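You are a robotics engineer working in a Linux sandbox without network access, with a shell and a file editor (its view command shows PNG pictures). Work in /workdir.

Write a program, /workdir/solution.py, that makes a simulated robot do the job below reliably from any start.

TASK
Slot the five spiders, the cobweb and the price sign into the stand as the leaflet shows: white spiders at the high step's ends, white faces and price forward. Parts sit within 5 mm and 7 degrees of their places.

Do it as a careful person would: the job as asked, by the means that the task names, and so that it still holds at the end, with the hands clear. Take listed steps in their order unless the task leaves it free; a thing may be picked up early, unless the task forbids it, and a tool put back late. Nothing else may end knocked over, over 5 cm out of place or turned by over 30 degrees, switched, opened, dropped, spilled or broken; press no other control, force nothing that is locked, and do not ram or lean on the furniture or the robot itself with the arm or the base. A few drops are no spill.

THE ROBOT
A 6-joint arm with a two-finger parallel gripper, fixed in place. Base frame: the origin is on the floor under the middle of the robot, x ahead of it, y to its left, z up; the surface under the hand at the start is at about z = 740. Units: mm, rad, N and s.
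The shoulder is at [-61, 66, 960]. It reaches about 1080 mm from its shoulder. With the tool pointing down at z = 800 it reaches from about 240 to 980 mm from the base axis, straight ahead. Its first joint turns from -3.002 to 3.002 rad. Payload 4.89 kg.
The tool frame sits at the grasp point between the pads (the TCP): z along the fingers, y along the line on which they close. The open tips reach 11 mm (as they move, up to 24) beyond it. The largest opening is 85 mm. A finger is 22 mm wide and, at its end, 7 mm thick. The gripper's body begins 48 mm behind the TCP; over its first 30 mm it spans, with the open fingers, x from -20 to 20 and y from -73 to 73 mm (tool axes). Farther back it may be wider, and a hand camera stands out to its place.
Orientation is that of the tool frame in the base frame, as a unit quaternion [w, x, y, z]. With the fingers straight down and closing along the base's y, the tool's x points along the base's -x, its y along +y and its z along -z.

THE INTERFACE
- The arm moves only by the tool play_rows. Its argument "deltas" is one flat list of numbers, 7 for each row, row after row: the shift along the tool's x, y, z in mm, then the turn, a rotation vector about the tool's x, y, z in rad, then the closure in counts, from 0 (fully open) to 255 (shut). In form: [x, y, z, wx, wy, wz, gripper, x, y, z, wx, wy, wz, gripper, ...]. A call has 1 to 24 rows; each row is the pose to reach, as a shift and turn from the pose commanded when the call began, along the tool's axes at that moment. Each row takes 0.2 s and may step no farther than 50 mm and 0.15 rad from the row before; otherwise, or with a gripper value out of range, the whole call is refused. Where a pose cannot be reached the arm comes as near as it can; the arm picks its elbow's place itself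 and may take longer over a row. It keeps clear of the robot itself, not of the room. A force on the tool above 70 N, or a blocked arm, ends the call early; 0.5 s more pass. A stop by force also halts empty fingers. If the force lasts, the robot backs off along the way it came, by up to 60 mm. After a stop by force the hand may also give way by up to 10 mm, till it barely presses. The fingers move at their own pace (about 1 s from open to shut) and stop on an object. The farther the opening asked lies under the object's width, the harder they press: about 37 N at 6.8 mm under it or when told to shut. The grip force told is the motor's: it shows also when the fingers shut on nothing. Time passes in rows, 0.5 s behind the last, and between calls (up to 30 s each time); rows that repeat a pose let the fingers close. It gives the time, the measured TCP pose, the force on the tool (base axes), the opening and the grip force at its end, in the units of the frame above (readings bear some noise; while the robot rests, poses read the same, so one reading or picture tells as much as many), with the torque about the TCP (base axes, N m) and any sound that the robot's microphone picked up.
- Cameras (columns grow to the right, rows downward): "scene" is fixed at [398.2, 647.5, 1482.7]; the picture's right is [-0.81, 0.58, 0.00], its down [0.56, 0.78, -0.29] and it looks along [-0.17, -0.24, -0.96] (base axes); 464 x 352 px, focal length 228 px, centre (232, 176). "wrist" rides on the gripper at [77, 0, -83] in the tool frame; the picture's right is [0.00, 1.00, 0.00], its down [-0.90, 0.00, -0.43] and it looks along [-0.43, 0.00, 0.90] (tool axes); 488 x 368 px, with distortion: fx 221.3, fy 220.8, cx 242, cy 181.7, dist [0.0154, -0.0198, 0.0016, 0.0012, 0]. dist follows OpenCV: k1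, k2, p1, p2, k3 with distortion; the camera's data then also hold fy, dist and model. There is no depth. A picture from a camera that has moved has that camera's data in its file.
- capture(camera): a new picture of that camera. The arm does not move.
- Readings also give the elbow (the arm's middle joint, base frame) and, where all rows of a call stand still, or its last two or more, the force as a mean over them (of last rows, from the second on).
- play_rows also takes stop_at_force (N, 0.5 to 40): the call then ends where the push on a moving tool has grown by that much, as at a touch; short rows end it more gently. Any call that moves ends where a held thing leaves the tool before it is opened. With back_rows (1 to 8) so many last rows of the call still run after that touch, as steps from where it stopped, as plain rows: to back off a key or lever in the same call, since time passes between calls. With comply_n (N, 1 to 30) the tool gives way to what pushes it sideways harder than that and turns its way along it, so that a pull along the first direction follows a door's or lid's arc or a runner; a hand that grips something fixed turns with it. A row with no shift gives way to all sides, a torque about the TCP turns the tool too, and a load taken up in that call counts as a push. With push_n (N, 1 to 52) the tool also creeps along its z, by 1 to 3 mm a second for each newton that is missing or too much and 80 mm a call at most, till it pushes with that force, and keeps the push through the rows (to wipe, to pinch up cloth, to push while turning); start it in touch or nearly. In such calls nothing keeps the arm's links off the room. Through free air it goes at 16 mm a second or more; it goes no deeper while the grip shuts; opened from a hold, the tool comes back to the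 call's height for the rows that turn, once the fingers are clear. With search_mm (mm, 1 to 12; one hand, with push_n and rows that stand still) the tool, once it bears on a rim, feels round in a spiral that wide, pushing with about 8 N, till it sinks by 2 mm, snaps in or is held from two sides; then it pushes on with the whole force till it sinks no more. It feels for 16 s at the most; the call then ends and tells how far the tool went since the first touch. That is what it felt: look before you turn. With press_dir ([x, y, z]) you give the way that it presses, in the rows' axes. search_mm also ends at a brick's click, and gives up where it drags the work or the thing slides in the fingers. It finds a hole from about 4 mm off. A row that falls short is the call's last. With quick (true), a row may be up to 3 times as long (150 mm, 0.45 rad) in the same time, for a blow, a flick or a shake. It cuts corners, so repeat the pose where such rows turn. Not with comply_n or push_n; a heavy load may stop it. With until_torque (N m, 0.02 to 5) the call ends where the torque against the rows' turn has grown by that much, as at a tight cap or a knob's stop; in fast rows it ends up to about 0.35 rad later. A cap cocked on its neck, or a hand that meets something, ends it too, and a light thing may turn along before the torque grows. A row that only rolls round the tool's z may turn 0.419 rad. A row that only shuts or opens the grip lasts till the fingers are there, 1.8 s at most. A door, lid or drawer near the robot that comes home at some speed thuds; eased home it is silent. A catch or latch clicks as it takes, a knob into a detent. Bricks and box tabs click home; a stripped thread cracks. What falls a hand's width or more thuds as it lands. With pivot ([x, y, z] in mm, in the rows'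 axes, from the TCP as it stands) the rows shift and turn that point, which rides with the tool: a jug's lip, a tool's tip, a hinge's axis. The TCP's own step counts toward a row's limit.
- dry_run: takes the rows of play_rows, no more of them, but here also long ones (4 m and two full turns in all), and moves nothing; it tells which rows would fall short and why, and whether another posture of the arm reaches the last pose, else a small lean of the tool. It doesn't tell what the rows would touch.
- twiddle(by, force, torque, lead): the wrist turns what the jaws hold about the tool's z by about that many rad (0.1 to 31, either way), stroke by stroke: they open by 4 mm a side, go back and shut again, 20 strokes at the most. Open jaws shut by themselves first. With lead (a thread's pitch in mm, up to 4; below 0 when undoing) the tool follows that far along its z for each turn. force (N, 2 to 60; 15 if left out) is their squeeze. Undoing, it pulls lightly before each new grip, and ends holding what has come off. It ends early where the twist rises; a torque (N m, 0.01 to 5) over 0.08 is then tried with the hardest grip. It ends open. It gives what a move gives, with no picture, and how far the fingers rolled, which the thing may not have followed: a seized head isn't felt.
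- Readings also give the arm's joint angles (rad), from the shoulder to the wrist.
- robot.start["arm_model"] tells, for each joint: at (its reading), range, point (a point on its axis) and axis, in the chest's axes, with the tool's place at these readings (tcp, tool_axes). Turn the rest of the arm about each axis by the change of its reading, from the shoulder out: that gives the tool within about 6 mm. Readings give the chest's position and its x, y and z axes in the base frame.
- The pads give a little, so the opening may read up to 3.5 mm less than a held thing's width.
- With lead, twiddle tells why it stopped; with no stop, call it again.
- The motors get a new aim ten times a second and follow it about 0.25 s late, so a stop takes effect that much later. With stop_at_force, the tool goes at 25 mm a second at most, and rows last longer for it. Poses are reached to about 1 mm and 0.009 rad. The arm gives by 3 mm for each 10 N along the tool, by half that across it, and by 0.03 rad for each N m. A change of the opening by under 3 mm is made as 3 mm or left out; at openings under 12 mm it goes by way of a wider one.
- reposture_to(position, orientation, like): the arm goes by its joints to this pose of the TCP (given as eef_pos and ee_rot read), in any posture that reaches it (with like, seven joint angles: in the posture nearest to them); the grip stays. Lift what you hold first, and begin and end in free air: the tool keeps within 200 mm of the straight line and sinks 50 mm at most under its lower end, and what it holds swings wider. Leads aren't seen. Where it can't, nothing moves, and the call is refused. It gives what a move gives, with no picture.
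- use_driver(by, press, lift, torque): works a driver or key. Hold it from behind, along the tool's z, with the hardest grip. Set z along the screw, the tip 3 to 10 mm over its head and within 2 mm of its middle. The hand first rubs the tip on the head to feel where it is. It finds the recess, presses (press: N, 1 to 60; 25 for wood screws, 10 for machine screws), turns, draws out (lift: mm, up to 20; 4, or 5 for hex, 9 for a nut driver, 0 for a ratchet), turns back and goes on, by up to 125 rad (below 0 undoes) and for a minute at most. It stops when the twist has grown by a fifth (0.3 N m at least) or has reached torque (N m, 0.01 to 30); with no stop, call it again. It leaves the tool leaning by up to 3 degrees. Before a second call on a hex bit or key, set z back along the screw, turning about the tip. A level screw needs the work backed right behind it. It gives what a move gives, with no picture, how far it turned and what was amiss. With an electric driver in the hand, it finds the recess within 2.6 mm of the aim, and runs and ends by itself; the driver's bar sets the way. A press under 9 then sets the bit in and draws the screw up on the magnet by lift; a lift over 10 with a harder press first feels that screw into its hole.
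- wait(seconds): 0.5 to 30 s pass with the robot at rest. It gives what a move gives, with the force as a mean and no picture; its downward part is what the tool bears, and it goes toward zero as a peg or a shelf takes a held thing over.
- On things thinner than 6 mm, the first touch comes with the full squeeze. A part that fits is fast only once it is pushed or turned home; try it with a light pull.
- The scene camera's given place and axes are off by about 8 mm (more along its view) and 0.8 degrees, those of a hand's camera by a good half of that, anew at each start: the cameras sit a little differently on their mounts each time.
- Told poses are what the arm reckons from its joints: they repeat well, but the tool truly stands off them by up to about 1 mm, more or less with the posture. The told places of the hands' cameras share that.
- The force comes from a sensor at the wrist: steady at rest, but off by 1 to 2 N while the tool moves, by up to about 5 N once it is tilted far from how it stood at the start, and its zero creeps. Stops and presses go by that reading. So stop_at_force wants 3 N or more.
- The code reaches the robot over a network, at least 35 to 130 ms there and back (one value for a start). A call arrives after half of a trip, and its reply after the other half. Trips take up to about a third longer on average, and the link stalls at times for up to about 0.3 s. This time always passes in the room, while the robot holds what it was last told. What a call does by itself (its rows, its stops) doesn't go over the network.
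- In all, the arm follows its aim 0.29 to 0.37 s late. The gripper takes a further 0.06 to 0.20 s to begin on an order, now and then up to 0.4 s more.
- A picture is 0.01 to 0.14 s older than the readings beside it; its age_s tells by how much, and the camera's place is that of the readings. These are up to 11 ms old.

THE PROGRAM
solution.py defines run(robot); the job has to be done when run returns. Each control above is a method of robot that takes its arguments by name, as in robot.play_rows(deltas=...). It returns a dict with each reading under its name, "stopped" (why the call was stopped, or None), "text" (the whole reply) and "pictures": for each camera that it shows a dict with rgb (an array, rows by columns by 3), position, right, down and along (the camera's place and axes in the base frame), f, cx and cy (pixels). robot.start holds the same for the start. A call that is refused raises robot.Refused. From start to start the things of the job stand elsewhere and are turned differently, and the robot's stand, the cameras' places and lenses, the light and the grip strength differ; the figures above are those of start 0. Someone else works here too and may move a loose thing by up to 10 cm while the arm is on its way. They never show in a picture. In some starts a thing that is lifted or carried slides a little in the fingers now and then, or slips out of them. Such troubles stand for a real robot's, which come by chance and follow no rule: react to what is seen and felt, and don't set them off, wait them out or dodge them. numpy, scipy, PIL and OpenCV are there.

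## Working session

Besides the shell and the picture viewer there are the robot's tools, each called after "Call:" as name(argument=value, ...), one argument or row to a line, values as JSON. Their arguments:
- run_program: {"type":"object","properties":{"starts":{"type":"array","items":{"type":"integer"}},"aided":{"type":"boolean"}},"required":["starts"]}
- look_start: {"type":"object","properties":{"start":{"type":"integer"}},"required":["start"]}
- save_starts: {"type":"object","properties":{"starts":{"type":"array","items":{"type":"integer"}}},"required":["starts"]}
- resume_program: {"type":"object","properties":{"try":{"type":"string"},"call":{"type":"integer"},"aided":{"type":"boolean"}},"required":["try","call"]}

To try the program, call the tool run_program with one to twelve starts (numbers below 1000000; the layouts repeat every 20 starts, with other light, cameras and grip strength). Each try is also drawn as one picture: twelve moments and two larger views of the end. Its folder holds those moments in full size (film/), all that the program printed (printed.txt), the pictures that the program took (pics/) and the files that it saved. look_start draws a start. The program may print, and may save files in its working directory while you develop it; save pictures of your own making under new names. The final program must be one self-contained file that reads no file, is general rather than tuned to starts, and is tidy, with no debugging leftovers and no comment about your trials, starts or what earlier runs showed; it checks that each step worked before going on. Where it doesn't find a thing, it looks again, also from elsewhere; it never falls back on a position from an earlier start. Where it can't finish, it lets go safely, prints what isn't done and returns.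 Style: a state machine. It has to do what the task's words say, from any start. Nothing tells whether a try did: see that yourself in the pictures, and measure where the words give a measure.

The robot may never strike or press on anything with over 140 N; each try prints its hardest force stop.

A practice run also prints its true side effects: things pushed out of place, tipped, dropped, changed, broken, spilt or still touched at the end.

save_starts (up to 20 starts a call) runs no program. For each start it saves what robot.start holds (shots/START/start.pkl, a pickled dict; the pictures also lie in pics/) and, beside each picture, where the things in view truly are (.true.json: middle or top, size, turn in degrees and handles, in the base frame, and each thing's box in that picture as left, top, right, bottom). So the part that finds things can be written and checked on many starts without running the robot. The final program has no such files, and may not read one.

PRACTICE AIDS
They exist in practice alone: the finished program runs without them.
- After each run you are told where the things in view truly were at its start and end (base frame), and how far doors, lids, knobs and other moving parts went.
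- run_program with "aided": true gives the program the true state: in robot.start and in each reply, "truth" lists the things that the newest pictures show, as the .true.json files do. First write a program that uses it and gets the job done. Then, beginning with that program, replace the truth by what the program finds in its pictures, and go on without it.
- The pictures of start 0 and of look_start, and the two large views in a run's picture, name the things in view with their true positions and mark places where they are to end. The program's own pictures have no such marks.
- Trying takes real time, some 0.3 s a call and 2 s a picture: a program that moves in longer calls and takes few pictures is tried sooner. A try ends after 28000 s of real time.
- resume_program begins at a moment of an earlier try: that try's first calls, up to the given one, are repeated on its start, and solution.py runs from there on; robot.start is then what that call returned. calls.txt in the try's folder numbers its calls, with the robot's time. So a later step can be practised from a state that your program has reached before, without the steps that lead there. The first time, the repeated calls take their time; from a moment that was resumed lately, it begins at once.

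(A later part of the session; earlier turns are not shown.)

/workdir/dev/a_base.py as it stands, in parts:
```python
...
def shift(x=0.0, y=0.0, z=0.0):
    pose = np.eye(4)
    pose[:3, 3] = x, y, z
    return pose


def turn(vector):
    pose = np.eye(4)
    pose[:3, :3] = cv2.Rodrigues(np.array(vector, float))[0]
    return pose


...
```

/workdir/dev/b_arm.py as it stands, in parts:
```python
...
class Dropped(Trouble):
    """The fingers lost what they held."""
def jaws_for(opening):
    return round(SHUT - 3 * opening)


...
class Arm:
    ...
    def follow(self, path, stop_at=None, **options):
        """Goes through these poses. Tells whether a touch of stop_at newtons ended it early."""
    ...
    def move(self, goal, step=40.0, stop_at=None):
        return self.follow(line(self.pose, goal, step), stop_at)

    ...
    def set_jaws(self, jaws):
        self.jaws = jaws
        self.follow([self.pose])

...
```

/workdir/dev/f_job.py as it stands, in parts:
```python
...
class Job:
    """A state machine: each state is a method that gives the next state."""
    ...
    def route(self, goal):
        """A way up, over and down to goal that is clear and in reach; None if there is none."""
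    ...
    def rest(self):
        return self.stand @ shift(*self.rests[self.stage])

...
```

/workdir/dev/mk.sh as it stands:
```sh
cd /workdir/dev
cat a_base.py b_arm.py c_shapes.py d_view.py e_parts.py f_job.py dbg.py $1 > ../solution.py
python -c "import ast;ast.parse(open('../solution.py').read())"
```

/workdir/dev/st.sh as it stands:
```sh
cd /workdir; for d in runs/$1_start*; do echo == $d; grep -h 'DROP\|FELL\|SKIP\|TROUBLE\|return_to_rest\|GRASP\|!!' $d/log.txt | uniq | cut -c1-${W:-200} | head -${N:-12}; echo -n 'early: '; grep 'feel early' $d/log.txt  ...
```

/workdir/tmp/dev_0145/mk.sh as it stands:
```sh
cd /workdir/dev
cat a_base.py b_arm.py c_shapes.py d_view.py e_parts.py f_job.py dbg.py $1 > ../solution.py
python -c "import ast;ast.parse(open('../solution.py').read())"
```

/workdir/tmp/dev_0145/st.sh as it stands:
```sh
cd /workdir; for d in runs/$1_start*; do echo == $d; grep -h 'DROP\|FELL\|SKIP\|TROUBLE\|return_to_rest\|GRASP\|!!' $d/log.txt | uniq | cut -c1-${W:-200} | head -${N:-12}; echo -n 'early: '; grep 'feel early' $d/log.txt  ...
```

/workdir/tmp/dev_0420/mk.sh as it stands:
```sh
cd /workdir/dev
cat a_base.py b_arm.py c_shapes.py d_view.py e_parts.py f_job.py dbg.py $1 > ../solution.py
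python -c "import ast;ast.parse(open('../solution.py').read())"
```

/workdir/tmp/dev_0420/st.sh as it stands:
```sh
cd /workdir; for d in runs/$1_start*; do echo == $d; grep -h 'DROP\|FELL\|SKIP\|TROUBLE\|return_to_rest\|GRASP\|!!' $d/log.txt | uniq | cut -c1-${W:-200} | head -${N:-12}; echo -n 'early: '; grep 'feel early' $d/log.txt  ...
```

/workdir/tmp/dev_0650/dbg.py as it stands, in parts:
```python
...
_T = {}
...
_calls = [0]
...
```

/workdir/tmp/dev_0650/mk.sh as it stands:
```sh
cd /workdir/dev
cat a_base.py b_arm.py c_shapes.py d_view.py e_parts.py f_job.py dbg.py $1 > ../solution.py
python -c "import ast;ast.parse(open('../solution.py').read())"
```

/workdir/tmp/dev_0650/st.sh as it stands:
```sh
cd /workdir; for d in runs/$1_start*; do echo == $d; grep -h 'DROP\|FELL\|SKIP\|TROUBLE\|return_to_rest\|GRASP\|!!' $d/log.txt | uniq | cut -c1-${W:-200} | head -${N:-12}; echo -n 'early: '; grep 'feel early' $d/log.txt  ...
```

Call:
run_program(
  starts=[1024,1025,1026,1027,1028,1029,1030,1031,1032,1033,1034,1035],
)

```text
start 1024: the program ran to its end; ended at 679 s after 397 calls; force stops 0; side effects: none; picture: runs/053_start1024/film.png
truly, at the start (base frame, mm): stepped display stand middle [395.0, 449.0, 772.0], turned -43.0 degrees; brown display spider middle [54.0, 630.0, 803.0], turned -46.0 degrees; brown display spider middle [532.0, 124.0, 803.0], turned -60.0 degrees; brown display spider middle [635.0, 185.0, 803.0], turned -60.0 degrees; white display spider middle [97.0, 671.0, 803.0], turned -46.0 degrees; white display spider middle [583.0, 154.0, 803.0], turned -60.0 degrees; cobweb cutout middle [139.0, 711.0, 836.0], turned -46.0 degrees; price sign middle [480.0, 93.0, 782.0], turned -60.0 degrees; spider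 and price board middle [557.0, 139.0, 751.0], turned -60.0 degrees; orange t-shirt middle [784.0, 345.0, 772.0], its own corners (two of the hem, then the upper outer ends) [[731.0, 285.0, 741.0], [776.0, 343.0, 741.0], [888.0, 310.0, 741.0], [691.0, 360.0, 741.0]], the middle of its top edge [859.0, 388.0, 745.0], 21% lying open; folded orange t-shirt middle [753.0, -3.0, 771.0], turned -44.0 degrees
truly, at the end (base frame, mm): stepped display stand middle [395.0, 449.0, 772.0], turned -43.0 degrees; brown display spider middle [289.0, 489.0, 799.0], turned -43.0 degrees; brown display spider middle [444.0, 347.0, 799.0], turned -42.0 degrees; brown display spider middle [404.0, 460.0, 844.0], turned -43.0 degrees; white display spider middle [303.0, 553.0, 844.0], turned -43.0 degrees; white display spider middle [506.0, 366.0, 844.0], turned -43.0 degrees; cobweb cutout middle [431.0, 489.0, 877.0], turned -42.0 degrees; price sign middle [366.0, 418.0, 778.0], turned -42.0 degrees; spider and price board middle [557.0, 139.0, 751.0], turned -60.0 degrees; spider leaflet middle [590.0, 656.0, 873.0], turned -35.0 degrees; spider and cobweb board middle [75.0, 650.0, 751.0], turned -46.0 degrees
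All seven cut-outs are in their slots.

start 1025: the program ran to its end; ended at 629 s after 373 calls; force stops 0; side effects: none; picture: runs/053_start1025/film.png
truly, at the start (base frame, mm): stepped display stand middle [331.0, 401.0, 772.0], turned -146.0 degrees; brown display spider middle [6.0, 639.0, 803.0], turned -44.0 degrees; brown display spider middle [448.0, 202.0, 803.0], turned -51.0 degrees; brown display spider middle [541.0, 278.0, 803.0], turned -51.0 degrees; white display spider middle [48.0, 682.0, 803.0], turned -44.0 degrees; white display spider middle [494.0, 240.0, 803.0], turned -51.0 degrees; cobweb cutout middle [88.0, 723.0, 836.0], turned -44.0 degrees; price sign middle [401.0, 165.0, 782.0], turned -51.0 degrees; spider and cobweb board middle [27.0, 660.0, 751.0], turned -44.0 degrees; spider leaflet middle [504.0, 766.0, 873.0], turned -36.0 degrees
truly, at the end (base frame, mm): stepped display stand middle [331.0, 401.0, 772.0], turned -146.0 degrees; brown display spider middle [393.0, 495.0, 799.0], turned -146.0 degrees; brown display spider middle [221.0, 377.0, 799.0], turned -145.0 degrees; brown display spider middle [339.0, 390.0, 844.0], turned -146.0 degrees; white display spider middle [225.0, 312.0, 844.0], turned -146.0 degrees; white display spider middle [453.0, 468.0, 844.0], turned -146.0 degrees; cobweb cutout middle [362.0, 357.0, 877.0], turned -146.0 degrees; price sign middle [307.0, 436.0, 778.0], turned -146.0 degrees; spider and cobweb board middle [28.0, 662.0, 751.0], turned -44.0 degrees; spider leaflet middle [504.0, 766.0, 873.0], turned -36.0 degrees; spider and price board middle [474.0, 223.0, 751.0], turned -51.0 degrees
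carry: it slipped out of the fingers
All seven cut-outs are in their slots.

start 1026: the program ran to its end; ended at 568 s after 330 calls; force stops 0; side effects: none; picture: runs/053_start1026/film.png
truly, at the start (base frame, mm): stepped display stand middle [510.0, 456.0, 772.0], turned -48.0 degrees; brown display spider middle [227.0, 631.0, 803.0], turned -32.0 degrees; brown display spider middle [663.0, 117.0, 803.0], turned -44.0 degrees; brown display spider middle [747.0, 203.0, 803.0], turned -44.0 degrees; white display spider middle [259.0, 681.0, 803.0], turned -32.0 degrees; white display spider middle [705.0, 160.0, 803.0], turned -44.0 degrees; cobweb cutout middle [290.0, 730.0, 836.0], turned -32.0 degrees; price sign middle [621.0, 74.0, 782.0], turned -44.0 degrees; spider and price board middle [684.0, 138.0, 751.0], turned -44.0 degrees; spider leaflet middle [745.0, 660.0, 873.0], turned -32.0 degrees
truly, at the end (base frame, mm): stepped display stand middle [510.0, 456.0, 772.0], turned -48.0 degrees; brown display spider middle [408.0, 506.0, 799.0], turned -48.0 degrees; brown display spider middle [548.0, 349.0, 799.0], turned -48.0 degrees; brown display spider middle [520.0, 465.0, 844.0], turned -48.0 degrees; white display spider middle [428.0, 568.0, 844.0], turned -48.0 degrees; white display spider middle [612.0, 362.0, 844.0], turned -49.0 degrees; cobweb cutout middle [550.0, 492.0, 877.0], turned -48.0 degrees; price sign middle [478.0, 428.0, 778.0], turned -48.0 degrees; spider and cobweb board middle [243.0, 657.0, 751.0], turned -33.0 degrees; spider and price board middle [684.0, 139.0, 751.0], turned -45.0 degrees; spider leaflet middle [745.0, 660.0, 873.0], turned -32.0 degrees
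All seven cut-outs are in their slots.

start 1027: the program ran to its end; ended at 623 s after 360 calls; force stops 0; side effects: none; picture: runs/053_start1027/film.png
truly, at the start (base frame, mm): stepped display stand middle [410.0, 505.0, 772.0], turned 102.0 degrees; brown display spider middle [158.0, 706.0, 803.0], turned -40.0 degrees; brown display spider middle [621.0, 185.0, 803.0], turned -47.0 degrees; brown display spider middle [708.0, 267.0, 803.0], turned -47.0 degrees; white display spider middle [196.0, 752.0, 803.0], turned -40.0 degrees; white display spider middle [665.0, 226.0, 803.0], turned -47.0 degrees; cobweb cutout middle [233.0, 797.0, 836.0], turned -40.0 degrees; price sign middle [578.0, 144.0, 782.0], turned -47.0 degrees
truly, at the end (base frame, mm): stepped display stand middle [410.0, 505.0, 772.0], turned 102.0 degrees; brown display spider middle [397.0, 502.0, 844.0], turned 102.0 degrees; brown display spider middle [429.0, 616.0, 799.0], turned 102.0 degrees; brown display spider middle [474.0, 411.0, 799.0], turned 102.0 degrees; white display spider middle [368.0, 637.0, 844.0], turned 102.0 degrees; white display spider middle [426.0, 368.0, 844.0], turned 102.0 degrees; cobweb cutout middle [360.0, 495.0, 877.0], turned 102.0 degrees; price sign middle [451.0, 514.0, 778.0], turned 102.0 degrees; spider leaflet middle [650.0, 752.0, 873.0], turned -52.0 degrees; orange t-shirt middle [855.0, 415.0, 772.0], its own corners (two of the hem, then the upper outer ends) [[802.0, 356.0, 741.0], [847.0, 413.0, 741.0], [959.0, 381.0, 741.0], [762.0, 431.0, 741.0]], the middle of its top edge [930.0, 459.0, 745.0], 21% lying open
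All seven cut-outs are in their slots.

start 1028: the program ran to its end; ended at 588 s after 323 calls; force stops 0; side effects: none; picture: runs/053_start1028/film.png
truly, at the start (base frame, mm): stepped display stand middle [408.0, 556.0, 772.0], turned 78.0 degrees; brown display spider middle [172.0, 723.0, 803.0], turned -39.0 degrees; brown display spider middle [624.0, 228.0, 803.0], turned -54.0 degrees; brown display spider middle [722.0, 298.0, 803.0], turned -54.0 degrees; white display spider middle [210.0, 770.0, 803.0], turned -39.0 degrees; white display spider middle [673.0, 263.0, 803.0], turned -54.0 degrees; cobweb cutout middle [247.0, 814.0, 836.0], turned -39.0 degrees; price sign middle [575.0, 193.0, 782.0], turned -54.0 degrees; spider and price board middle [648.0, 246.0, 751.0], turned -54.0 degrees
truly, at the end (base frame, mm): stepped display stand middle [408.0, 556.0, 772.0], turned 78.0 degrees; brown display spider middle [394.0, 559.0, 844.0], turned 78.0 degrees; brown display spider middle [427.0, 445.0, 799.0], turned 78.0 degrees; brown display spider middle [470.0, 650.0, 799.0], turned 78.0 degrees; white display spider middle [365.0, 424.0, 844.0], turned 78.0 degrees; white display spider middle [422.0, 694.0, 844.0], turned 78.0 degrees; cobweb cutout middle [352.0, 568.0, 877.0], turned 78.0 degrees; price sign middle [448.0, 547.0, 778.0], turned 78.0 degrees; spider leaflet middle [673.0, 787.0, 873.0], turned -44.0 degrees; spider and price board middle [648.0, 245.0, 751.0], turned -54.0 degrees; orange t-shirt middle [890.0, 451.0, 772.0], its own corners (two of the hem, then the upper outer ends) [[838.0, 391.0, 741.0], [882.0, 449.0, 741.0], [994.0, 416.0, 741.0], [797.0, 466.0, 741.0]], the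 middle of its top edge [965.0, 494.0, 745.0], 21% lying open
All seven cut-outs are in their slots.

start 1029: the program ran to its end; ended at 571 s after 384 calls; force stops 0; side effects: none; picture: runs/053_start1029/film.png
truly, at the start (base frame, mm): stepped display stand middle [290.0, 418.0, 772.0], turned -6.0 degrees; brown display spider middle [6.0, 629.0, 803.0], turned -50.0 degrees; brown display spider middle [490.0, 163.0, 803.0], turned -47.0 degrees; brown display spider middle [577.0, 246.0, 803.0], turned -47.0 degrees; white display spider middle [52.0, 668.0, 803.0], turned -50.0 degrees; white display spider middle [533.0, 204.0, 803.0], turned -47.0 degrees; cobweb cutout middle [97.0, 705.0, 836.0], turned -50.0 degrees; price sign middle [446.0, 122.0, 782.0], turned -47.0 degrees; spider and price board middle [511.0, 184.0, 751.0], turned -47.0 degrees; folded orange t-shirt middle [717.0, 32.0, 771.0], turned -44.0 degrees; folded orange t-shirt middle [722.0, 42.0, 750.0], turned -46.0 degrees; orange t-shirt middle [749.0, 380.0, 772.0], its own corners (two of the hem, then the upper outer ends) [[696.0, 321.0, 741.0], [741.0, 378.0, 741.0], [853.0, 345.0, 741.0], [656.0, 396.0, 741.0]], the middle of its top edge [824.0, 423.0, 745.0], 21% lying open
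truly, at the end (base frame, mm): stepped display stand middle [290.0, 418.0, 772.0], turned -6.0 degrees; brown display spider middle [390.0, 365.0, 799.0], turned -6.0 degrees; brown display spider middle [292.0, 432.0, 844.0], turned -6.0 degrees; brown display spider middle [181.0, 388.0, 799.0], turned -6.0 degrees; white display spider middle [155.0, 448.0, 844.0], turned -6.0 degrees; white display spider middle [429.0, 417.0, 844.0], turned -6.0 degrees; cobweb cutout middle [296.0, 472.0, 877.0], turned -6.0 degrees; price sign middle [286.0, 377.0, 778.0], turned -6.0 degrees; spider and price board middle [514.0, 186.0, 751.0], turned -47.0 degrees
All seven cut-outs are in their slots.

start 1030: the program ran to its end; ended at 618 s after 345 calls; force stops 0; side effects: none; picture: runs/053_start1030/film.png
truly, at the start (base frame, mm): stepped display stand middle [476.0, 168.0, 772.0], turned -147.0 degrees; brown display spider middle [396.0, 519.0, 803.0], turned -94.0 degrees; brown display spider middle [456.0, -189.0, 803.0], turned -71.0 degrees; brown display spider middle [569.0, -150.0, 803.0], turned -71.0 degrees; white display spider middle [455.0, 515.0, 803.0], turned -94.0 degrees; white display spider middle [512.0, -169.0, 803.0], turned -71.0 degrees; cobweb cutout middle [513.0, 511.0, 836.0], turned -94.0 degrees; spider leaflet middle [816.0, 175.0, 873.0], turned -95.0 degrees; spider and cobweb board middle [425.0, 517.0, 751.0], turned -94.0 degrees
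truly, at the end (base frame, mm): stepped display stand middle [476.0, 168.0, 772.0], turned -147.0 degrees; brown display spider middle [484.0, 156.0, 844.0], turned -146.0 degrees; brown display spider middle [365.0, 146.0, 799.0], turned -147.0 degrees; brown display spider middle [541.0, 261.0, 799.0], turned -147.0 degrees; white display spider middle [599.0, 232.0, 844.0], turned -147.0 degrees; white display spider middle [368.0, 81.0, 844.0], turned -147.0 degrees; cobweb cutout middle [505.0, 123.0, 877.0], turned -147.0 degrees; price sign middle [453.0, 203.0, 778.0], turned -147.0 degrees; spider and cobweb board middle [424.0, 517.0, 751.0], turned -94.0 degrees; spider leaflet middle [816.0, 175.0, 873.0], turned -95.0 degrees
All seven cut-outs are in their slots.

start 1031: the program ran to its end; ended at 644 s after 378 calls; force stops 0; side effects: none; picture: runs/053_start1031/film.png
truly, at the start (base frame, mm): stepped display stand middle [561.0, 499.0, 772.0], turned -39.0 degrees; brown display spider middle [212.0, 619.0, 803.0], turned -28.0 degrees; brown display spider middle [742.0, 184.0, 803.0], turned -39.0 degrees; brown display spider middle [818.0, 278.0, 803.0], turned -39.0 degrees; white display spider middle [240.0, 672.0, 803.0], turned -28.0 degrees; white display spider middle [780.0, 231.0, 803.0], turned -39.0 degrees; cobweb cutout middle [267.0, 723.0, 836.0], turned -28.0 degrees; price sign middle [705.0, 138.0, 782.0], turned -39.0 degrees; spider and price board middle [761.0, 208.0, 751.0], turned -39.0 degrees
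truly, at the end (base frame, mm): stepped display stand middle [561.0, 499.0, 772.0], turned -39.0 degrees; brown display spider middle [570.0, 511.0, 844.0], turned -39.0 degrees; brown display spider middle [452.0, 532.0, 799.0], turned -39.0 degrees; brown display spider middle [616.0, 400.0, 799.0], turned -39.0 degrees; white display spider middle [462.0, 596.0, 844.0], turned -39.0 degrees; white display spider middle [677.0, 424.0, 844.0], turned -39.0 degrees; cobweb cutout middle [592.0, 539.0, 877.0], turned -39.0 degrees; price sign middle [535.0, 466.0, 778.0], turned -39.0 degrees; spider and price board middle [763.0, 209.0, 751.0], turned -39.0 degrees; spider leaflet middle [774.0, 677.0, 873.0], turned -63.0 degrees; spider and cobweb board middle [226.0, 647.0, 751.0], turned -28.0 degrees
All seven cut-outs are in their slots.

start 1032: the program ran to its end; ended at 630 s after 343 calls; force stops 0; side effects: none; picture: runs/053_start1032/film.png
truly, at the start (base frame, mm): stepped display stand middle [387.0, 426.0, 772.0], turned -172.0 degrees; brown display spider middle [151.0, 647.0, 803.0], turned -57.0 degrees; brown display spider middle [553.0, 150.0, 803.0], turned -74.0 degrees; brown display spider middle [668.0, 183.0, 803.0], turned -74.0 degrees; white display spider middle [201.0, 680.0, 803.0], turned -57.0 degrees; white display spider middle [611.0, 166.0, 803.0], turned -74.0 degrees; cobweb cutout middle [249.0, 711.0, 836.0], turned -57.0 degrees; price sign middle [495.0, 133.0, 782.0], turned -74.0 degrees
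truly, at the end (base frame, mm): stepped display stand middle [387.0, 426.0, 772.0], turned -172.0 degrees; brown display spider middle [485.0, 482.0, 799.0], turned -172.0 degrees; brown display spider middle [389.0, 412.0, 844.0], turned -172.0 degrees; brown display spider middle [277.0, 453.0, 799.0], turned -172.0 degrees; white display spider middle [252.0, 392.0, 844.0], turned -172.0 degrees; white display spider middle [525.0, 431.0, 844.0], turned -172.0 degrees; cobweb cutout middle [395.0, 369.0, 877.0], turned -172.0 degrees; price sign middle [381.0, 467.0, 778.0], turned -172.0 degrees; spider and cobweb board middle [176.0, 663.0, 751.0], turned -57.0 degrees; spider leaflet middle [603.0, 719.0, 873.0], turned -38.0 degrees
All seven cut-outs are in their slots.

start 1033: the program ran to its end; ended at 681 s after 395 calls; force stops 0; side effects: none; picture: runs/053_start1033/film.png
truly, at the start (base frame, mm): stepped display stand middle [324.0, 506.0, 772.0], turned -40.0 degrees; brown display spider middle [60.0, 690.0, 803.0], turned -36.0 degrees; brown display spider middle [558.0, 220.0, 803.0], turned -52.0 degrees; brown display spider middle [653.0, 293.0, 803.0], turned -52.0 degrees; white display spider middle [96.0, 739.0, 803.0], turned -36.0 degrees; white display spider middle [605.0, 256.0, 803.0], turned -52.0 degrees; cobweb cutout middle [130.0, 785.0, 836.0], turned -36.0 degrees; price sign middle [510.0, 183.0, 782.0], turned -52.0 degrees; spider and cobweb board middle [78.0, 715.0, 751.0], turned -36.0 degrees; dust cap middle [18.0, 880.0, 760.0], turned -45.0 degrees; spider leaflet middle [561.0, 702.0, 873.0], turned -36.0 degrees; focus lens middle [64.0, 926.0, 763.0], turned -45.0 degrees
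truly, at the end (base frame, mm): stepped display stand middle [324.0, 506.0, 772.0], turned -40.0 degrees; brown display spider middle [333.0, 516.0, 844.0], turned -40.0 degrees; brown display spider middle [217.0, 541.0, 799.0], turned -41.0 degrees; brown display spider middle [377.0, 406.0, 799.0], turned -40.0 degrees; white display spider middle [227.0, 606.0, 844.0], turned -40.0 degrees; white display spider middle [438.0, 427.0, 844.0], turned -40.0 degrees; cobweb cutout middle [359.0, 547.0, 877.0], turned -40.0 degrees; price sign middle [297.0, 473.0, 778.0], turned -40.0 degrees; spider and cobweb board middle [78.0, 714.0, 751.0], turned -36.0 degrees; spider leaflet middle [561.0, 702.0, 873.0], turned -36.0 degrees; spider and price board middle [581.0, 237.0, 751.0], turned -53.0 degrees
All seven cut-outs are in their slots.

start 1034: the program ran to its end; ended at 744 s after 421 calls; force stops 0; side effects: none; picture: runs/053_start1034/film.png
truly, at the start (base frame, mm): stepped display stand middle [378.0, 347.0, 772.0], turned 53.0 degrees; brown display spider middle [107.0, 618.0, 803.0], turned -55.0 degrees; brown display spider middle [518.0, 168.0, 803.0], turned -70.0 degrees; brown display spider middle [631.0, 208.0, 803.0], turned -70.0 degrees; white display spider middle [156.0, 653.0, 803.0], turned -55.0 degrees; white display spider middle [574.0, 188.0, 803.0], turned -70.0 degrees; cobweb cutout middle [203.0, 686.0, 836.0], turned -55.0 degrees; price sign middle [461.0, 148.0, 782.0], turned -70.0 degrees; spider and price board middle [546.0, 178.0, 751.0], turned -70.0 degrees; orange t-shirt middle [784.0, 345.0, 772.0], its own corners (two of the hem, then the upper outer ends) [[731.0, 285.0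, 741.0], [776.0, 343.0, 741.0], [888.0, 310.0, 741.0], [691.0, 360.0, 741.0]], the middle of its top edge [859.0, 388.0, 745.0], 21% lying open; folded orange t-shirt middle [753.0, -3.0, 771.0], turned -44.0 degrees; folded orange t-shirt middle [757.0, 7.0, 750.0], turned -46.0 degrees
truly, at the end (base frame, mm): stepped display stand middle [378.0, 347.0, 772.0], turned 53.0 degrees; brown display spider middle [474.0, 406.0, 799.0], turned 53.0 degrees; brown display spider middle [367.0, 355.0, 844.0], turned 53.0 degrees; brown display spider middle [349.0, 237.0, 799.0], turned 53.0 degrees; white display spider middle [449.0, 466.0, 844.0], turned 53.0 degrees; white display spider middle [284.0, 244.0, 844.0], turned 54.0 degrees; cobweb cutout middle [335.0, 379.0, 877.0], turned 53.0 degrees; price sign middle [412.0, 321.0, 778.0], turned 53.0 degrees; spider and price board middle [547.0, 178.0, 751.0], turned -70.0 degrees; orange t-shirt middle [784.0, 345.0, 772.0], its own corners (two of the hem, then the upper outer ends) [[731.0, 285.0, 741.0], [776.0, 343.0, 741.0], [888.0, 310.0, 741.0], [691.0, 360.0, 741.0]], the middle of its top edge [859.0, 388.0, 745.0], 21% lying open; spider leaflet middle [583.0, 686.0, 873.0], turned -41.0 degrees
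carry: it slipped out of the fingers
stand_up: it slipped out of the fingers
All seven cut-outs are in their slots.

start 1035: the program ran to its end; ended at 577 s after 351 calls; force stops 0; side effects: none; picture: runs/053_start1035/film.png
truly, at the start (base frame, mm): stepped display stand middle [385.0, 470.0, 772.0], turned 12.0 degrees; brown display spider middle [161.0, 645.0, 803.0], turned -46.0 degrees; brown display spider middle [635.0, 225.0, 803.0], turned -43.0 degrees; brown display spider middle [717.0, 313.0, 803.0], turned -43.0 degrees; white display spider middle [204.0, 687.0, 803.0], turned -46.0 degrees; white display spider middle [676.0, 269.0, 803.0], turned -43.0 degrees; cobweb cutout middle [245.0, 727.0, 836.0], turned -46.0 degrees; price sign middle [594.0, 182.0, 782.0], turned -43.0 degrees; spider and cobweb board middle [182.0, 666.0, 751.0], turned -46.0 degrees
truly, at the end (base frame, mm): stepped display stand middle [385.0, 470.0, 772.0], turned 12.0 degrees; brown display spider middle [291.0, 408.0, 799.0], turned 11.0 degrees; brown display spider middle [383.0, 484.0, 844.0], turned 12.0 degrees; brown display spider middle [497.0, 450.0, 799.0], turned 12.0 degrees; white display spider middle [248.0, 456.0, 844.0], turned 12.0 degrees; white display spider middle [518.0, 512.0, 844.0], turned 12.0 degrees; cobweb cutout middle [375.0, 523.0, 877.0], turned 12.0 degrees; price sign middle [394.0, 429.0, 778.0], turned 12.0 degrees; spider and price board middle [656.0, 248.0, 751.0], turned -43.0 degrees; spider and cobweb board middle [183.0, 666.0, 751.0], turned -46.0 degrees
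All seven cut-outs are in their slots.
```

```bash
cd /workdir/runs/053_start1028; ls | grep -v '^[sv][0-9]*.pkl'; ls pics | tail -3; cd /workdir;  N=6 W=150 sh dev/st.sh 053 | grep -v '^$' | cut -c1-150
```

```text
calls.txt
film
film.png
log.txt
pics
printed.txt
solution.py
358_wrist.png
369_wrist.json
369_wrist.png
== runs/053_start1024
> return_to_rest 6 t 640.3 call 368
early: 0 0 0 -0 -0 0 0 0 0 0 -0 3 -0 0 0 0 
 pull: -0.7 -0.8 -0.6 -0.5 -0.8 -0.8 -1.1 picks 7 pecks 15 placed 7 checks 7 noroute 0
== runs/053_start1025
DROP brown spider carry 185.8 moved [ -0.37  -0.01 147.4 ]
early: 2 0 0 0 -0 -0 -0 -0 0 6 0 -0 4 -0 -0 
 pull: -0.5 -0.7 -0.4 -0.5 -0.7 -0.3 -0.1 -0.7 picks 8 pecks 8 placed 7 checks 7 noroute 0
== runs/053_start1026
early: 0 -0 0 -0 0 0 -0 0 0 -0 -0 -0 
 pull: -1.0 -2.6 -4.0 -2.2 -0.9 -1.4 -0.8 0.0 -0.7 picks 7 pecks 7 placed 7 checks 7 noroute 0
== runs/053_start1027
early: -0 0 0 0 -0 -0 -0 0 -0 0 0 -0 0 -0 0 -0 -0 
 pull: -0.7 -1.5 -0.8 -0.9 -1.2 -0.5 -1.0 picks 7 pecks 7 placed 7 checks 7 noroute 0
== runs/053_start1028
early: 0 0 0 0 0 0 0 -0 -0 -0 0 0 
 pull: -0.9 -1.2 -0.6 -0.1 0.0 -1.2 -0.7 picks 7 pecks 7 placed 7 checks 8 noroute 0
== runs/053_start1029
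early: 0 0 -0 -0 0 0 0 -0 0 0 -0 0 
 pull: -0.8 -0.3 -1.3 -0.7 -0.6 -0.5 -1.0 picks 7 pecks 7 placed 7 checks 7 noroute 3
== runs/053_start1030
early: 0 -0 -0 -0 -0 0 0 0 0 0 0 0 -0 0 
 pull: -1.1 0.2 -0.7 -0.9 -0.9 -1.4 -1.1 picks 7 pecks 8 placed 7 checks 7 noroute 0
== runs/053_start1031
> return_to_rest 5 t 531.6 call 304
early: -0 -0 -0 0 0 6 -0 10 -0 0 0 0 -0 0 -0 0 
 pull: -0.9 -1.3 -0.9 0.6 -1.1 -2.1 -0.6 picks 7 pecks 8 placed 7 checks 7 noroute 0
== runs/053_start1032
early: -0 0 -0 0 -0 3 -0 3 -0 -0 15 0 -0 -0 -0 
 pull: -0.5 -0.1 -0.9 -0.7 -0.7 -0.3 -0.8 picks 7 pecks 8 placed 7 checks 7 noroute 0
== runs/053_start1033
early: -0 0 0 -1 -0 -0 -0 0 -0 0 0 0 0 -0 
 pull: 0.2 -0.7 -0.5 -0.6 -0.7 -0.9 -0.3 0.0 picks 8 pecks 11 placed 8 checks 13 noroute 0
== runs/053_start1034
DROP brown spider carry 439.7 moved [ 43.81  -3.93 196.2 ]
  FELL 0.98 (array([183.64, 647.79, 762.34]), array([ 0.06, 90.01])) [] from [151.15 614.73 790.27]
DROP brown spider stand_up 538.3 moved [196.06 -63.61 230.8 ]
  FELL 0.98 (array([138.79, 513.28, 751.05]), array([ 8.48, 85.02])) [] from [313.56 532.73 790.27]
early: 0 10 0 0 -0 10 -0 0 -0 0 -0 0 
 pull: -1.2 -1.3 -0.1 -2.1 -0.5 -0.3 -0.9 picks 7 pecks 11 placed 6 checks 7 noroute 0
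== runs/053_start1035
early: 0 -0 -0 -0 0 -0 -0 -0 0 0 -0 -0 
 pull: -0.8 -0.9 -0.4 -1.0 -0.6 0.4 -1.2 picks 7 pecks 15 placed 7 checks 7 noroute 0
```

```bash
cd /workdir/runs; grep -v 'holders\|cand\|dry' 053_start1033/log.txt | awk '/seated/ && !s {n++} {print}' | grep -n 'seated\|close\|faces\|^> size\|^> check' | cut -c1-150 | head -40; echo; grep -B2 -A1 'no route' 053_start1029/log.txt | cut -c1-170; echo; grep 'peck\|  push\|> insert' 053_start1024/log.txt 053_start1035/log.txt | sed 's/.*log.txt://' | cut -c1-120
```

```text
41:> check 0 t 154.0 call 77
43:  seated 0 0.8 [ 1.08  0.01  0.7   0.65 -0.19 -0.  ] True 
71:> check 1 t 233.7 call 123
73:  seated 1 0.88 [-1.87  0.    5.32 -0.17  7.61 -0.02] True 
75:  seated 1 0.94 [-0.58  0.01  4.74 -0.21  7.9  -0.01] True 
77:  seated 1 0.95 [-0.61  0.    5.15 -0.25  7.82 -0.01] True 
79:  seated 1 0.93 [-0.98  0.    3.62 -0.53  7.64 -0.01] True 
81:  seated 1 0.87 [-1.23  0.01  4.08 -0.44  7.68 -0.04] True 
83:  seated 1 0.89 [-0.84  0.    4.18 -0.57  7.64 -0.01] True 
84:> size_up 1 t 267.4 call 148
88:  close 0.83 [-0.89  0.41  3.37 -0.33  7.7   0.03] tilt [89.68  7.71] middle [336.9  512.23 846.22]
89:> take_by_faces 1 t 290.6 call 161
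90:  by faces 40 [ -0. -45.   0.]
106:> check 1 t 347.2 call 187
108:  seated 1 0.87 [-0.16 -0.    1.5   0.11 -0.04 -0.  ] True 
130:> check 2 t 412.3 call 226
132:  seated 2 0.9 [-1.4   0.    0.26  0.13  0.17  0.  ] True 
155:> check 3 t 477.7 call 265
157:  seated 3 0.91 [-0.01  0.    0.08  0.12 -0.23 -0.  ] True 
183:> check 4 t 548.5 call 307
185:  seated 4 0.85 [-0.74  0.    0.19 -0.13  0.74 -0.  ] True 
211:> check 5 t 613.9 call 349
213:  seated 5 0.86 [ 0.29 -0.   -0.63 -0.19 -0.34  0.  ] True 
239:> check 6 t 676.1 call 390
241:  seated 6 0.93 [-0.61  0.01  3.25 -0.04  1.33 -0.01] True 

  dry  row 23, 24 (row 23: the arm would meet the robot's body; short by 13.0 mm and 0.14 rad; no clear postu [174. 319. 940.]
  dry  row 13, 14, 15, 16, 17, 18, 19, 20, 21, 22, 23, 24 (row 13: the arm would meet the robot's body; short [174. 319. 940.]
  no route [array([173.79, 318.68, 939.65]), array([173.79, 318.68, 939.65])]
  dry  row 5, 6, 7 (row 5: the arm would meet the robot's body; short by 31.0 mm and 0.0 rad; no clear postur [169. 279. 915.]
--
  dry  row 21, 22, 23, 24 (row 21: the arm would meet the robot's body; short by 17.0 mm and 0.175 rad; no cl [169. 279. 915.]
  dry  row 11, 12, 13, 14, 15, 16, 17, 18, 19, 20, 21, 22, 23, 24 (row 11: the arm would meet the robot's bod [169. 279. 915.]
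  no route [array([169.48, 278.91, 914.65]), array([169.48, 278.91, 914.65])]
  dry  row 5, 6, 7, 8 (row 5: the arm would meet the robot's body; short by 31.0 mm and 0.0 rad; no clear pos [167. 259. 960.]
--
  dry  row 7, 8, 9, 10, 11, 12, 13, 14, 15, 16, 17, 18, 19, 20, 21, 22, 23, 24 (row 7: the arm would meet the [167. 259. 960.]
  dry  row 18, 19, 20, 21, 22, 23, 24 (row 18: the arm would meet the robot's body; short by 8.0 mm and 0.087 [167. 259. 960.]
  no route [array([167.33, 259.03, 959.65]), array([167.33, 259.03, 959.65])]
  dry  row 15, 16, 17, 18 (row 15: the arm would meet the robot's body; short by 7.0 mm and 0.122 rad; no cle [176. 337. 977.]

> insert 0 t 142.9 call 69
  peck [ 0. -0.] [ 0.73  0.22 -3.4 ] [-0.31  1.08  0.  ]
  push [  0.01   0.36 -10.  ] [0.23 0.48 4.2 ]
> insert 1 t 217.6 call 112
  peck [-0.  0.] [ 0.18  0.61 -3.96] [-0.08  1.42  0.7 ]
  push [ 0.06  0.53 -9.78] [-0.26  0.58  4.1 ]
> insert 2 t 281.3 call 148
  peck [0. 0.] [-0.21  0.34 -2.  ] [ 0.16  0.42 -0.1 ]
  push [  0.17   0.27 -10.  ] [0.23 0.34 4.2 ]
> insert 3 t 346.1 call 185
  peck [-0.  0.] [-0.04  0.51 -4.1 ] [-0.03  1.06  1.  ]
  push [ 0.17  0.63 -9.8 ] [1.4  1.29 4.2 ]
> insert 4 t 419.7 call 227
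  peck [0. 0.] [ 0.22  0.19 -1.87] [-0.22 -0.2   0.4 ]
  push [  0.71   0.34 -10.02] [ 1.61 -0.43  4.4 ]
> insert 5 t 494.2 call 269
  peck [ 0. -0.] [ 0.45  0.55 -4.25] [-0.07 -0.07  0.6 ]
  push [ 0.19  0.04 -9.89] [0.39 0.76 3.5 ]
> insert 6 t 579.3 call 324
  peck [ 0. -0.] [ 0.08 -0.46 -4.  ] [0.79 0.32 0.9 ]
  push [ 0.15 -0.62 -4.1 ] [0.09 0.35 1.1 ]
  peck [0.2 0.4] [ 0.47  0.38 -3.7 ] [2.2  0.12 0.7 ]
  push [ 0.48  0.87 -4.1 ] [2.17 1.04 1.2 ]
  peck [1.4 0.4] [ 1.51  1.42 -2.8 ] [-0.31 -0.55  2.1 ]
  push [ 1.56  1.62 -3.4 ] [ 1.32 -0.55  1.5 ]
  peck [1.6 0.4] [ 1.71  0.71 -3.  ] [1.21 0.16 0.8 ]
  push [ 1.3   0.59 -3.4 ] [0.65 0.33 0.6 ]
  peck [1.6 0.4] [ 1.24  0.83 -3.7 ] [-0.57  0.02  0.7 ]
  push [ 1.19  0.93 -3.8 ] [-0.84  0.32  1.  ]
  peck [1.6 0.4] [ 1.17  1.25 -3.5 ] [0.5  0.05 2.7 ]
  push [ 1.38  1.46 -3.6 ] [0.58 0.4  1.9 ]
  peck [1.6 0.6] [ 1.52  0.11 -3.7 ] [ 0.42 -0.16  1.4 ]
  push [ 1.23  0.84 -3.7 ] [0.3  0.41 1.  ]
  peck [1.8 0.8] [ 1.45  1.27 -3.6 ] [0.87 0.53 0.6 ]
  push [ 1.25  1.13 -3.8 ] [0.38 0.62 1.1 ]
> insert 6 t 661.7 call 385
  peck [ 0. -0.] [ 0.15 -0.19 -3.8 ] [0.24 0.63 0.6 ]
  push [  0.09   0.51 -10.  ] [-0.49  0.09  5.1 ]
> insert 0 t 114.7 call 61
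  peck [ 0. -0.] [-0.78  0.87 -3.59] [1.02 0.5  0.4 ]
  push [ -1.02   0.52 -10.29] [-2.24  2.51  5.1 ]
> insert 1 t 185.3 call 103
  peck [0. 0.] [ 0.34  0.42 -0.29] [-0.09  1.04  0.4 ]
  peck [-0.4 -0.2] [-0.88  0.97 -3.75] [-0.33  2.83  0.5 ]
  push [-1.46  0.45 -9.78] [-1.62  4.01  5.9 ]
> insert 2 t 248.9 call 142
  peck [ 0. -0.] [-0.31  0.63 -0.6 ] [ 0.49 -0.1   1.6 ]
  push [-0.73  0.61 -0.8 ] [0.59 0.39 1.9 ]
  peck [0.4 0.2] [0.26 0.36 0.  ] [-0.75 -0.15  0.  ]
  peck [ 0.6 -0.2] [ 0.2  -0.39  0.  ] [-0.86  0.79 -0.4 ]
  peck [0.2 1.4] [ 0.08  1.69 -0.4 ] [-0.55 -0.19 -0.1 ]
  peck [0.8 0. ] [ 0.67 -0.6  -0.2 ] [-0.31  0.47  0.  ]
  peck [-0.8  0.8] [-1.06  1.4  -1.5 ] [-0.18 -0.88  0.7 ]
  push [-1.46  1.37 -2.3 ] [-1.44 -0.52 -0.2 ]
  peck [-1.4  0.2] [-1.54  0.58 -1.1 ] [-0.11  0.94 -1.  ]
  push [ -1.42   0.75 -10.  ] [-0.99  3.58  0.9 ]
> insert 3 t 346.5 call 208
  peck [ 0. -0.] [ 0.05  0.6  -2.1 ] [ 0.   0.  -0.8]
  push [ 0.22  0.37 -9.8 ] [0.14 3.65 4.2 ]
> insert 4 t 417.2 call 249
  peck [0. 0.] [-0.07  0.8  -0.65] [-1.92  0.6   0.9 ]
  push [ 0.06  0.76 -1.19] [-0.66  1.26  0.8 ]
  peck [-0.8  0.8] [-0.8   1.04 -3.89] [ 0.33  0.14 -0.1 ]
  push [-0.22  1.03 -9.94] [-0.32  1.39  5.4 ]
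> insert 5 t 496.1 call 297
  peck [ 0. -0.] [ 0.36  0.35 -1.6 ] [0.69 0.37 0.6 ]
  push [  0.36   0.4  -10.2 ] [1.82 2.38 2.9 ]
> insert 6 t 560.4 call 338
  peck [0. 0.] [ 0.72 -0.31 -4.  ] [1.36 1.66 1.4 ]
  push [ 0.47 -0.09 -9.9 ] [2.62 1.3  4.7 ]
```

```bash
cd /workdir/dev; cat e_drop.py; grep -h 'DROP' ../runs/0[2345]*/log.txt | awk '{print $2,$3,$4}' | sed 's/ [0-9.]*$//' | sort | uniq -c
```

```text
_carry = Job.carry
_INJECT = dict(slots=(0, 1, 2, 3, 4, 5, 6), seed=0, far=0.35)
def carry(self):
    done = self.__dict__.setdefault('injected', [])
    if self.slot in _INJECT['slots'] and self.slot not in done:
        done.append(self.slot)
        rng = np.random.default_rng(int(self.part.pose[0, 3]) % 1000 * 10 + self.slot + 100000 * _INJECT['seed'])
        path = self.route(self.rest() @ shift(z=100) @ self.grip)
        up = sum(np.linalg.norm((p - path[0])[:2, 3]) < 1 for p in path)
        n = int(rng.uniform(up + 1, len(path) - 4)) if rng.random() < _INJECT['far'] else int(rng.uniform(4, up + 2))
        self.arm.follow(path[:n])
        self.arm.move(shift(*rng.normal(0, 2.5, 2)) @ self.arm.pose @ turn(rng.normal(0, 0.03, 3)))
        self.arm.set_jaws(200); self.arm.follow([self.arm.pose] * 3)
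        raise Dropped('injected')
    return _carry(self)
Job.carry = carry
_back = Job.back_off
def back_off(self):
    if self.fallen is not None and not self.arm.holding:
        trace('SKIP'); return None
    return _back(self)
Job.back_off = back_off
Job.todo = lambda self: [(k, s) for k, s in LEAFLET if s not in self.placed and s not in self.__dict__.get('skipped', []) and s <= _INJECT.get('last', 6)]
      3 brown spider back_off
     79 brown spider carry
      2 brown spider check
      2 brown spider clock:
      1 brown spider insert
      7 brown spider lay_down
     19 brown spider pinch
      5 brown spider regrip
     12 brown spider stand_up
     37 cobweb carry
      1 cobweb clock:
      1 cobweb lay_down
     10 cobweb pinch
     22 price sign carry
      2 price sign check
      2 price sign pinch
      7 price sign stand_up
     59 white spider carry
      3 white spider clock:
     10 white spider lay_down
      4 white spider pinch
     24 white spider stand_up
      2 white spider take_by_faces
```

```bash
cd /workdir/dev; cat > e_drop2.py <<'E'

PATIENCE = 1
_INJECT = dict(seed=0, far=0.45, n=2, again=0.35)
_carry, _travel = Job.carry, Job.travel
def _rng(self):
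    if 'rng' not in _T: _T['rng'] = np.random.default_rng([int(abs(v) * 10) for v in self.stand[:2, 3]] + [_INJECT['seed'], _calls[0]])
    return _T['rng']
def _drop(self, path, rng, far):
    up = sum(np.linalg.norm((p - path[0])[:2, 3]) < 1 for p in path)
    n = int(rng.uniform(up + 1, len(path) - 2)) if rng.random() < far else int(rng.uniform(min(4, up), up + 2))
    self.arm.follow(path[:max(n, 1)])
    self.arm.move(shift(*rng.normal(0, 2.5, 2)) @ self.arm.pose @ turn(rng.normal(0, 0.03, 3)))
    self.arm.set_jaws(jaws_for(min(85, self.arm.reading['finger_gap'] + 16))); self.arm.follow([self.arm.pose] * 3)
    raise Dropped('injected')
def carry(self):
    rng = _rng(self)
    if 'plan' not in self.__dict__: self.plan = [int(s) for s in rng.permutation(7)[:_INJECT['n']]]
    if self.slot in self.plan:
        self.plan.remove(self.slot)
        _drop(self, self.route(self.rest() @ shift(z=100) @ self.grip), rng, _INJECT['far'])
    return _carry(self)
Job.carry = carry
def travel(self, *goals):
    if self.fallen is not None and self.arm.holding and self.arm.reading['finger_gap'] > 20 and _rng(self).random() < _INJECT['again']:
        path = self.route(goals[0])
        if path: _drop(self, path, _rng(self), 0.7)
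    return _travel(self, *goals)
Job.travel = travel
_todo = Job.todo
Job.todo = lambda self: [] if self.__dict__.get('plan') == [] and self.slot in self.placed and not self.waiting else _todo(self)
E
sh mk.sh e_drop2.py
```

```text
(no output)
```

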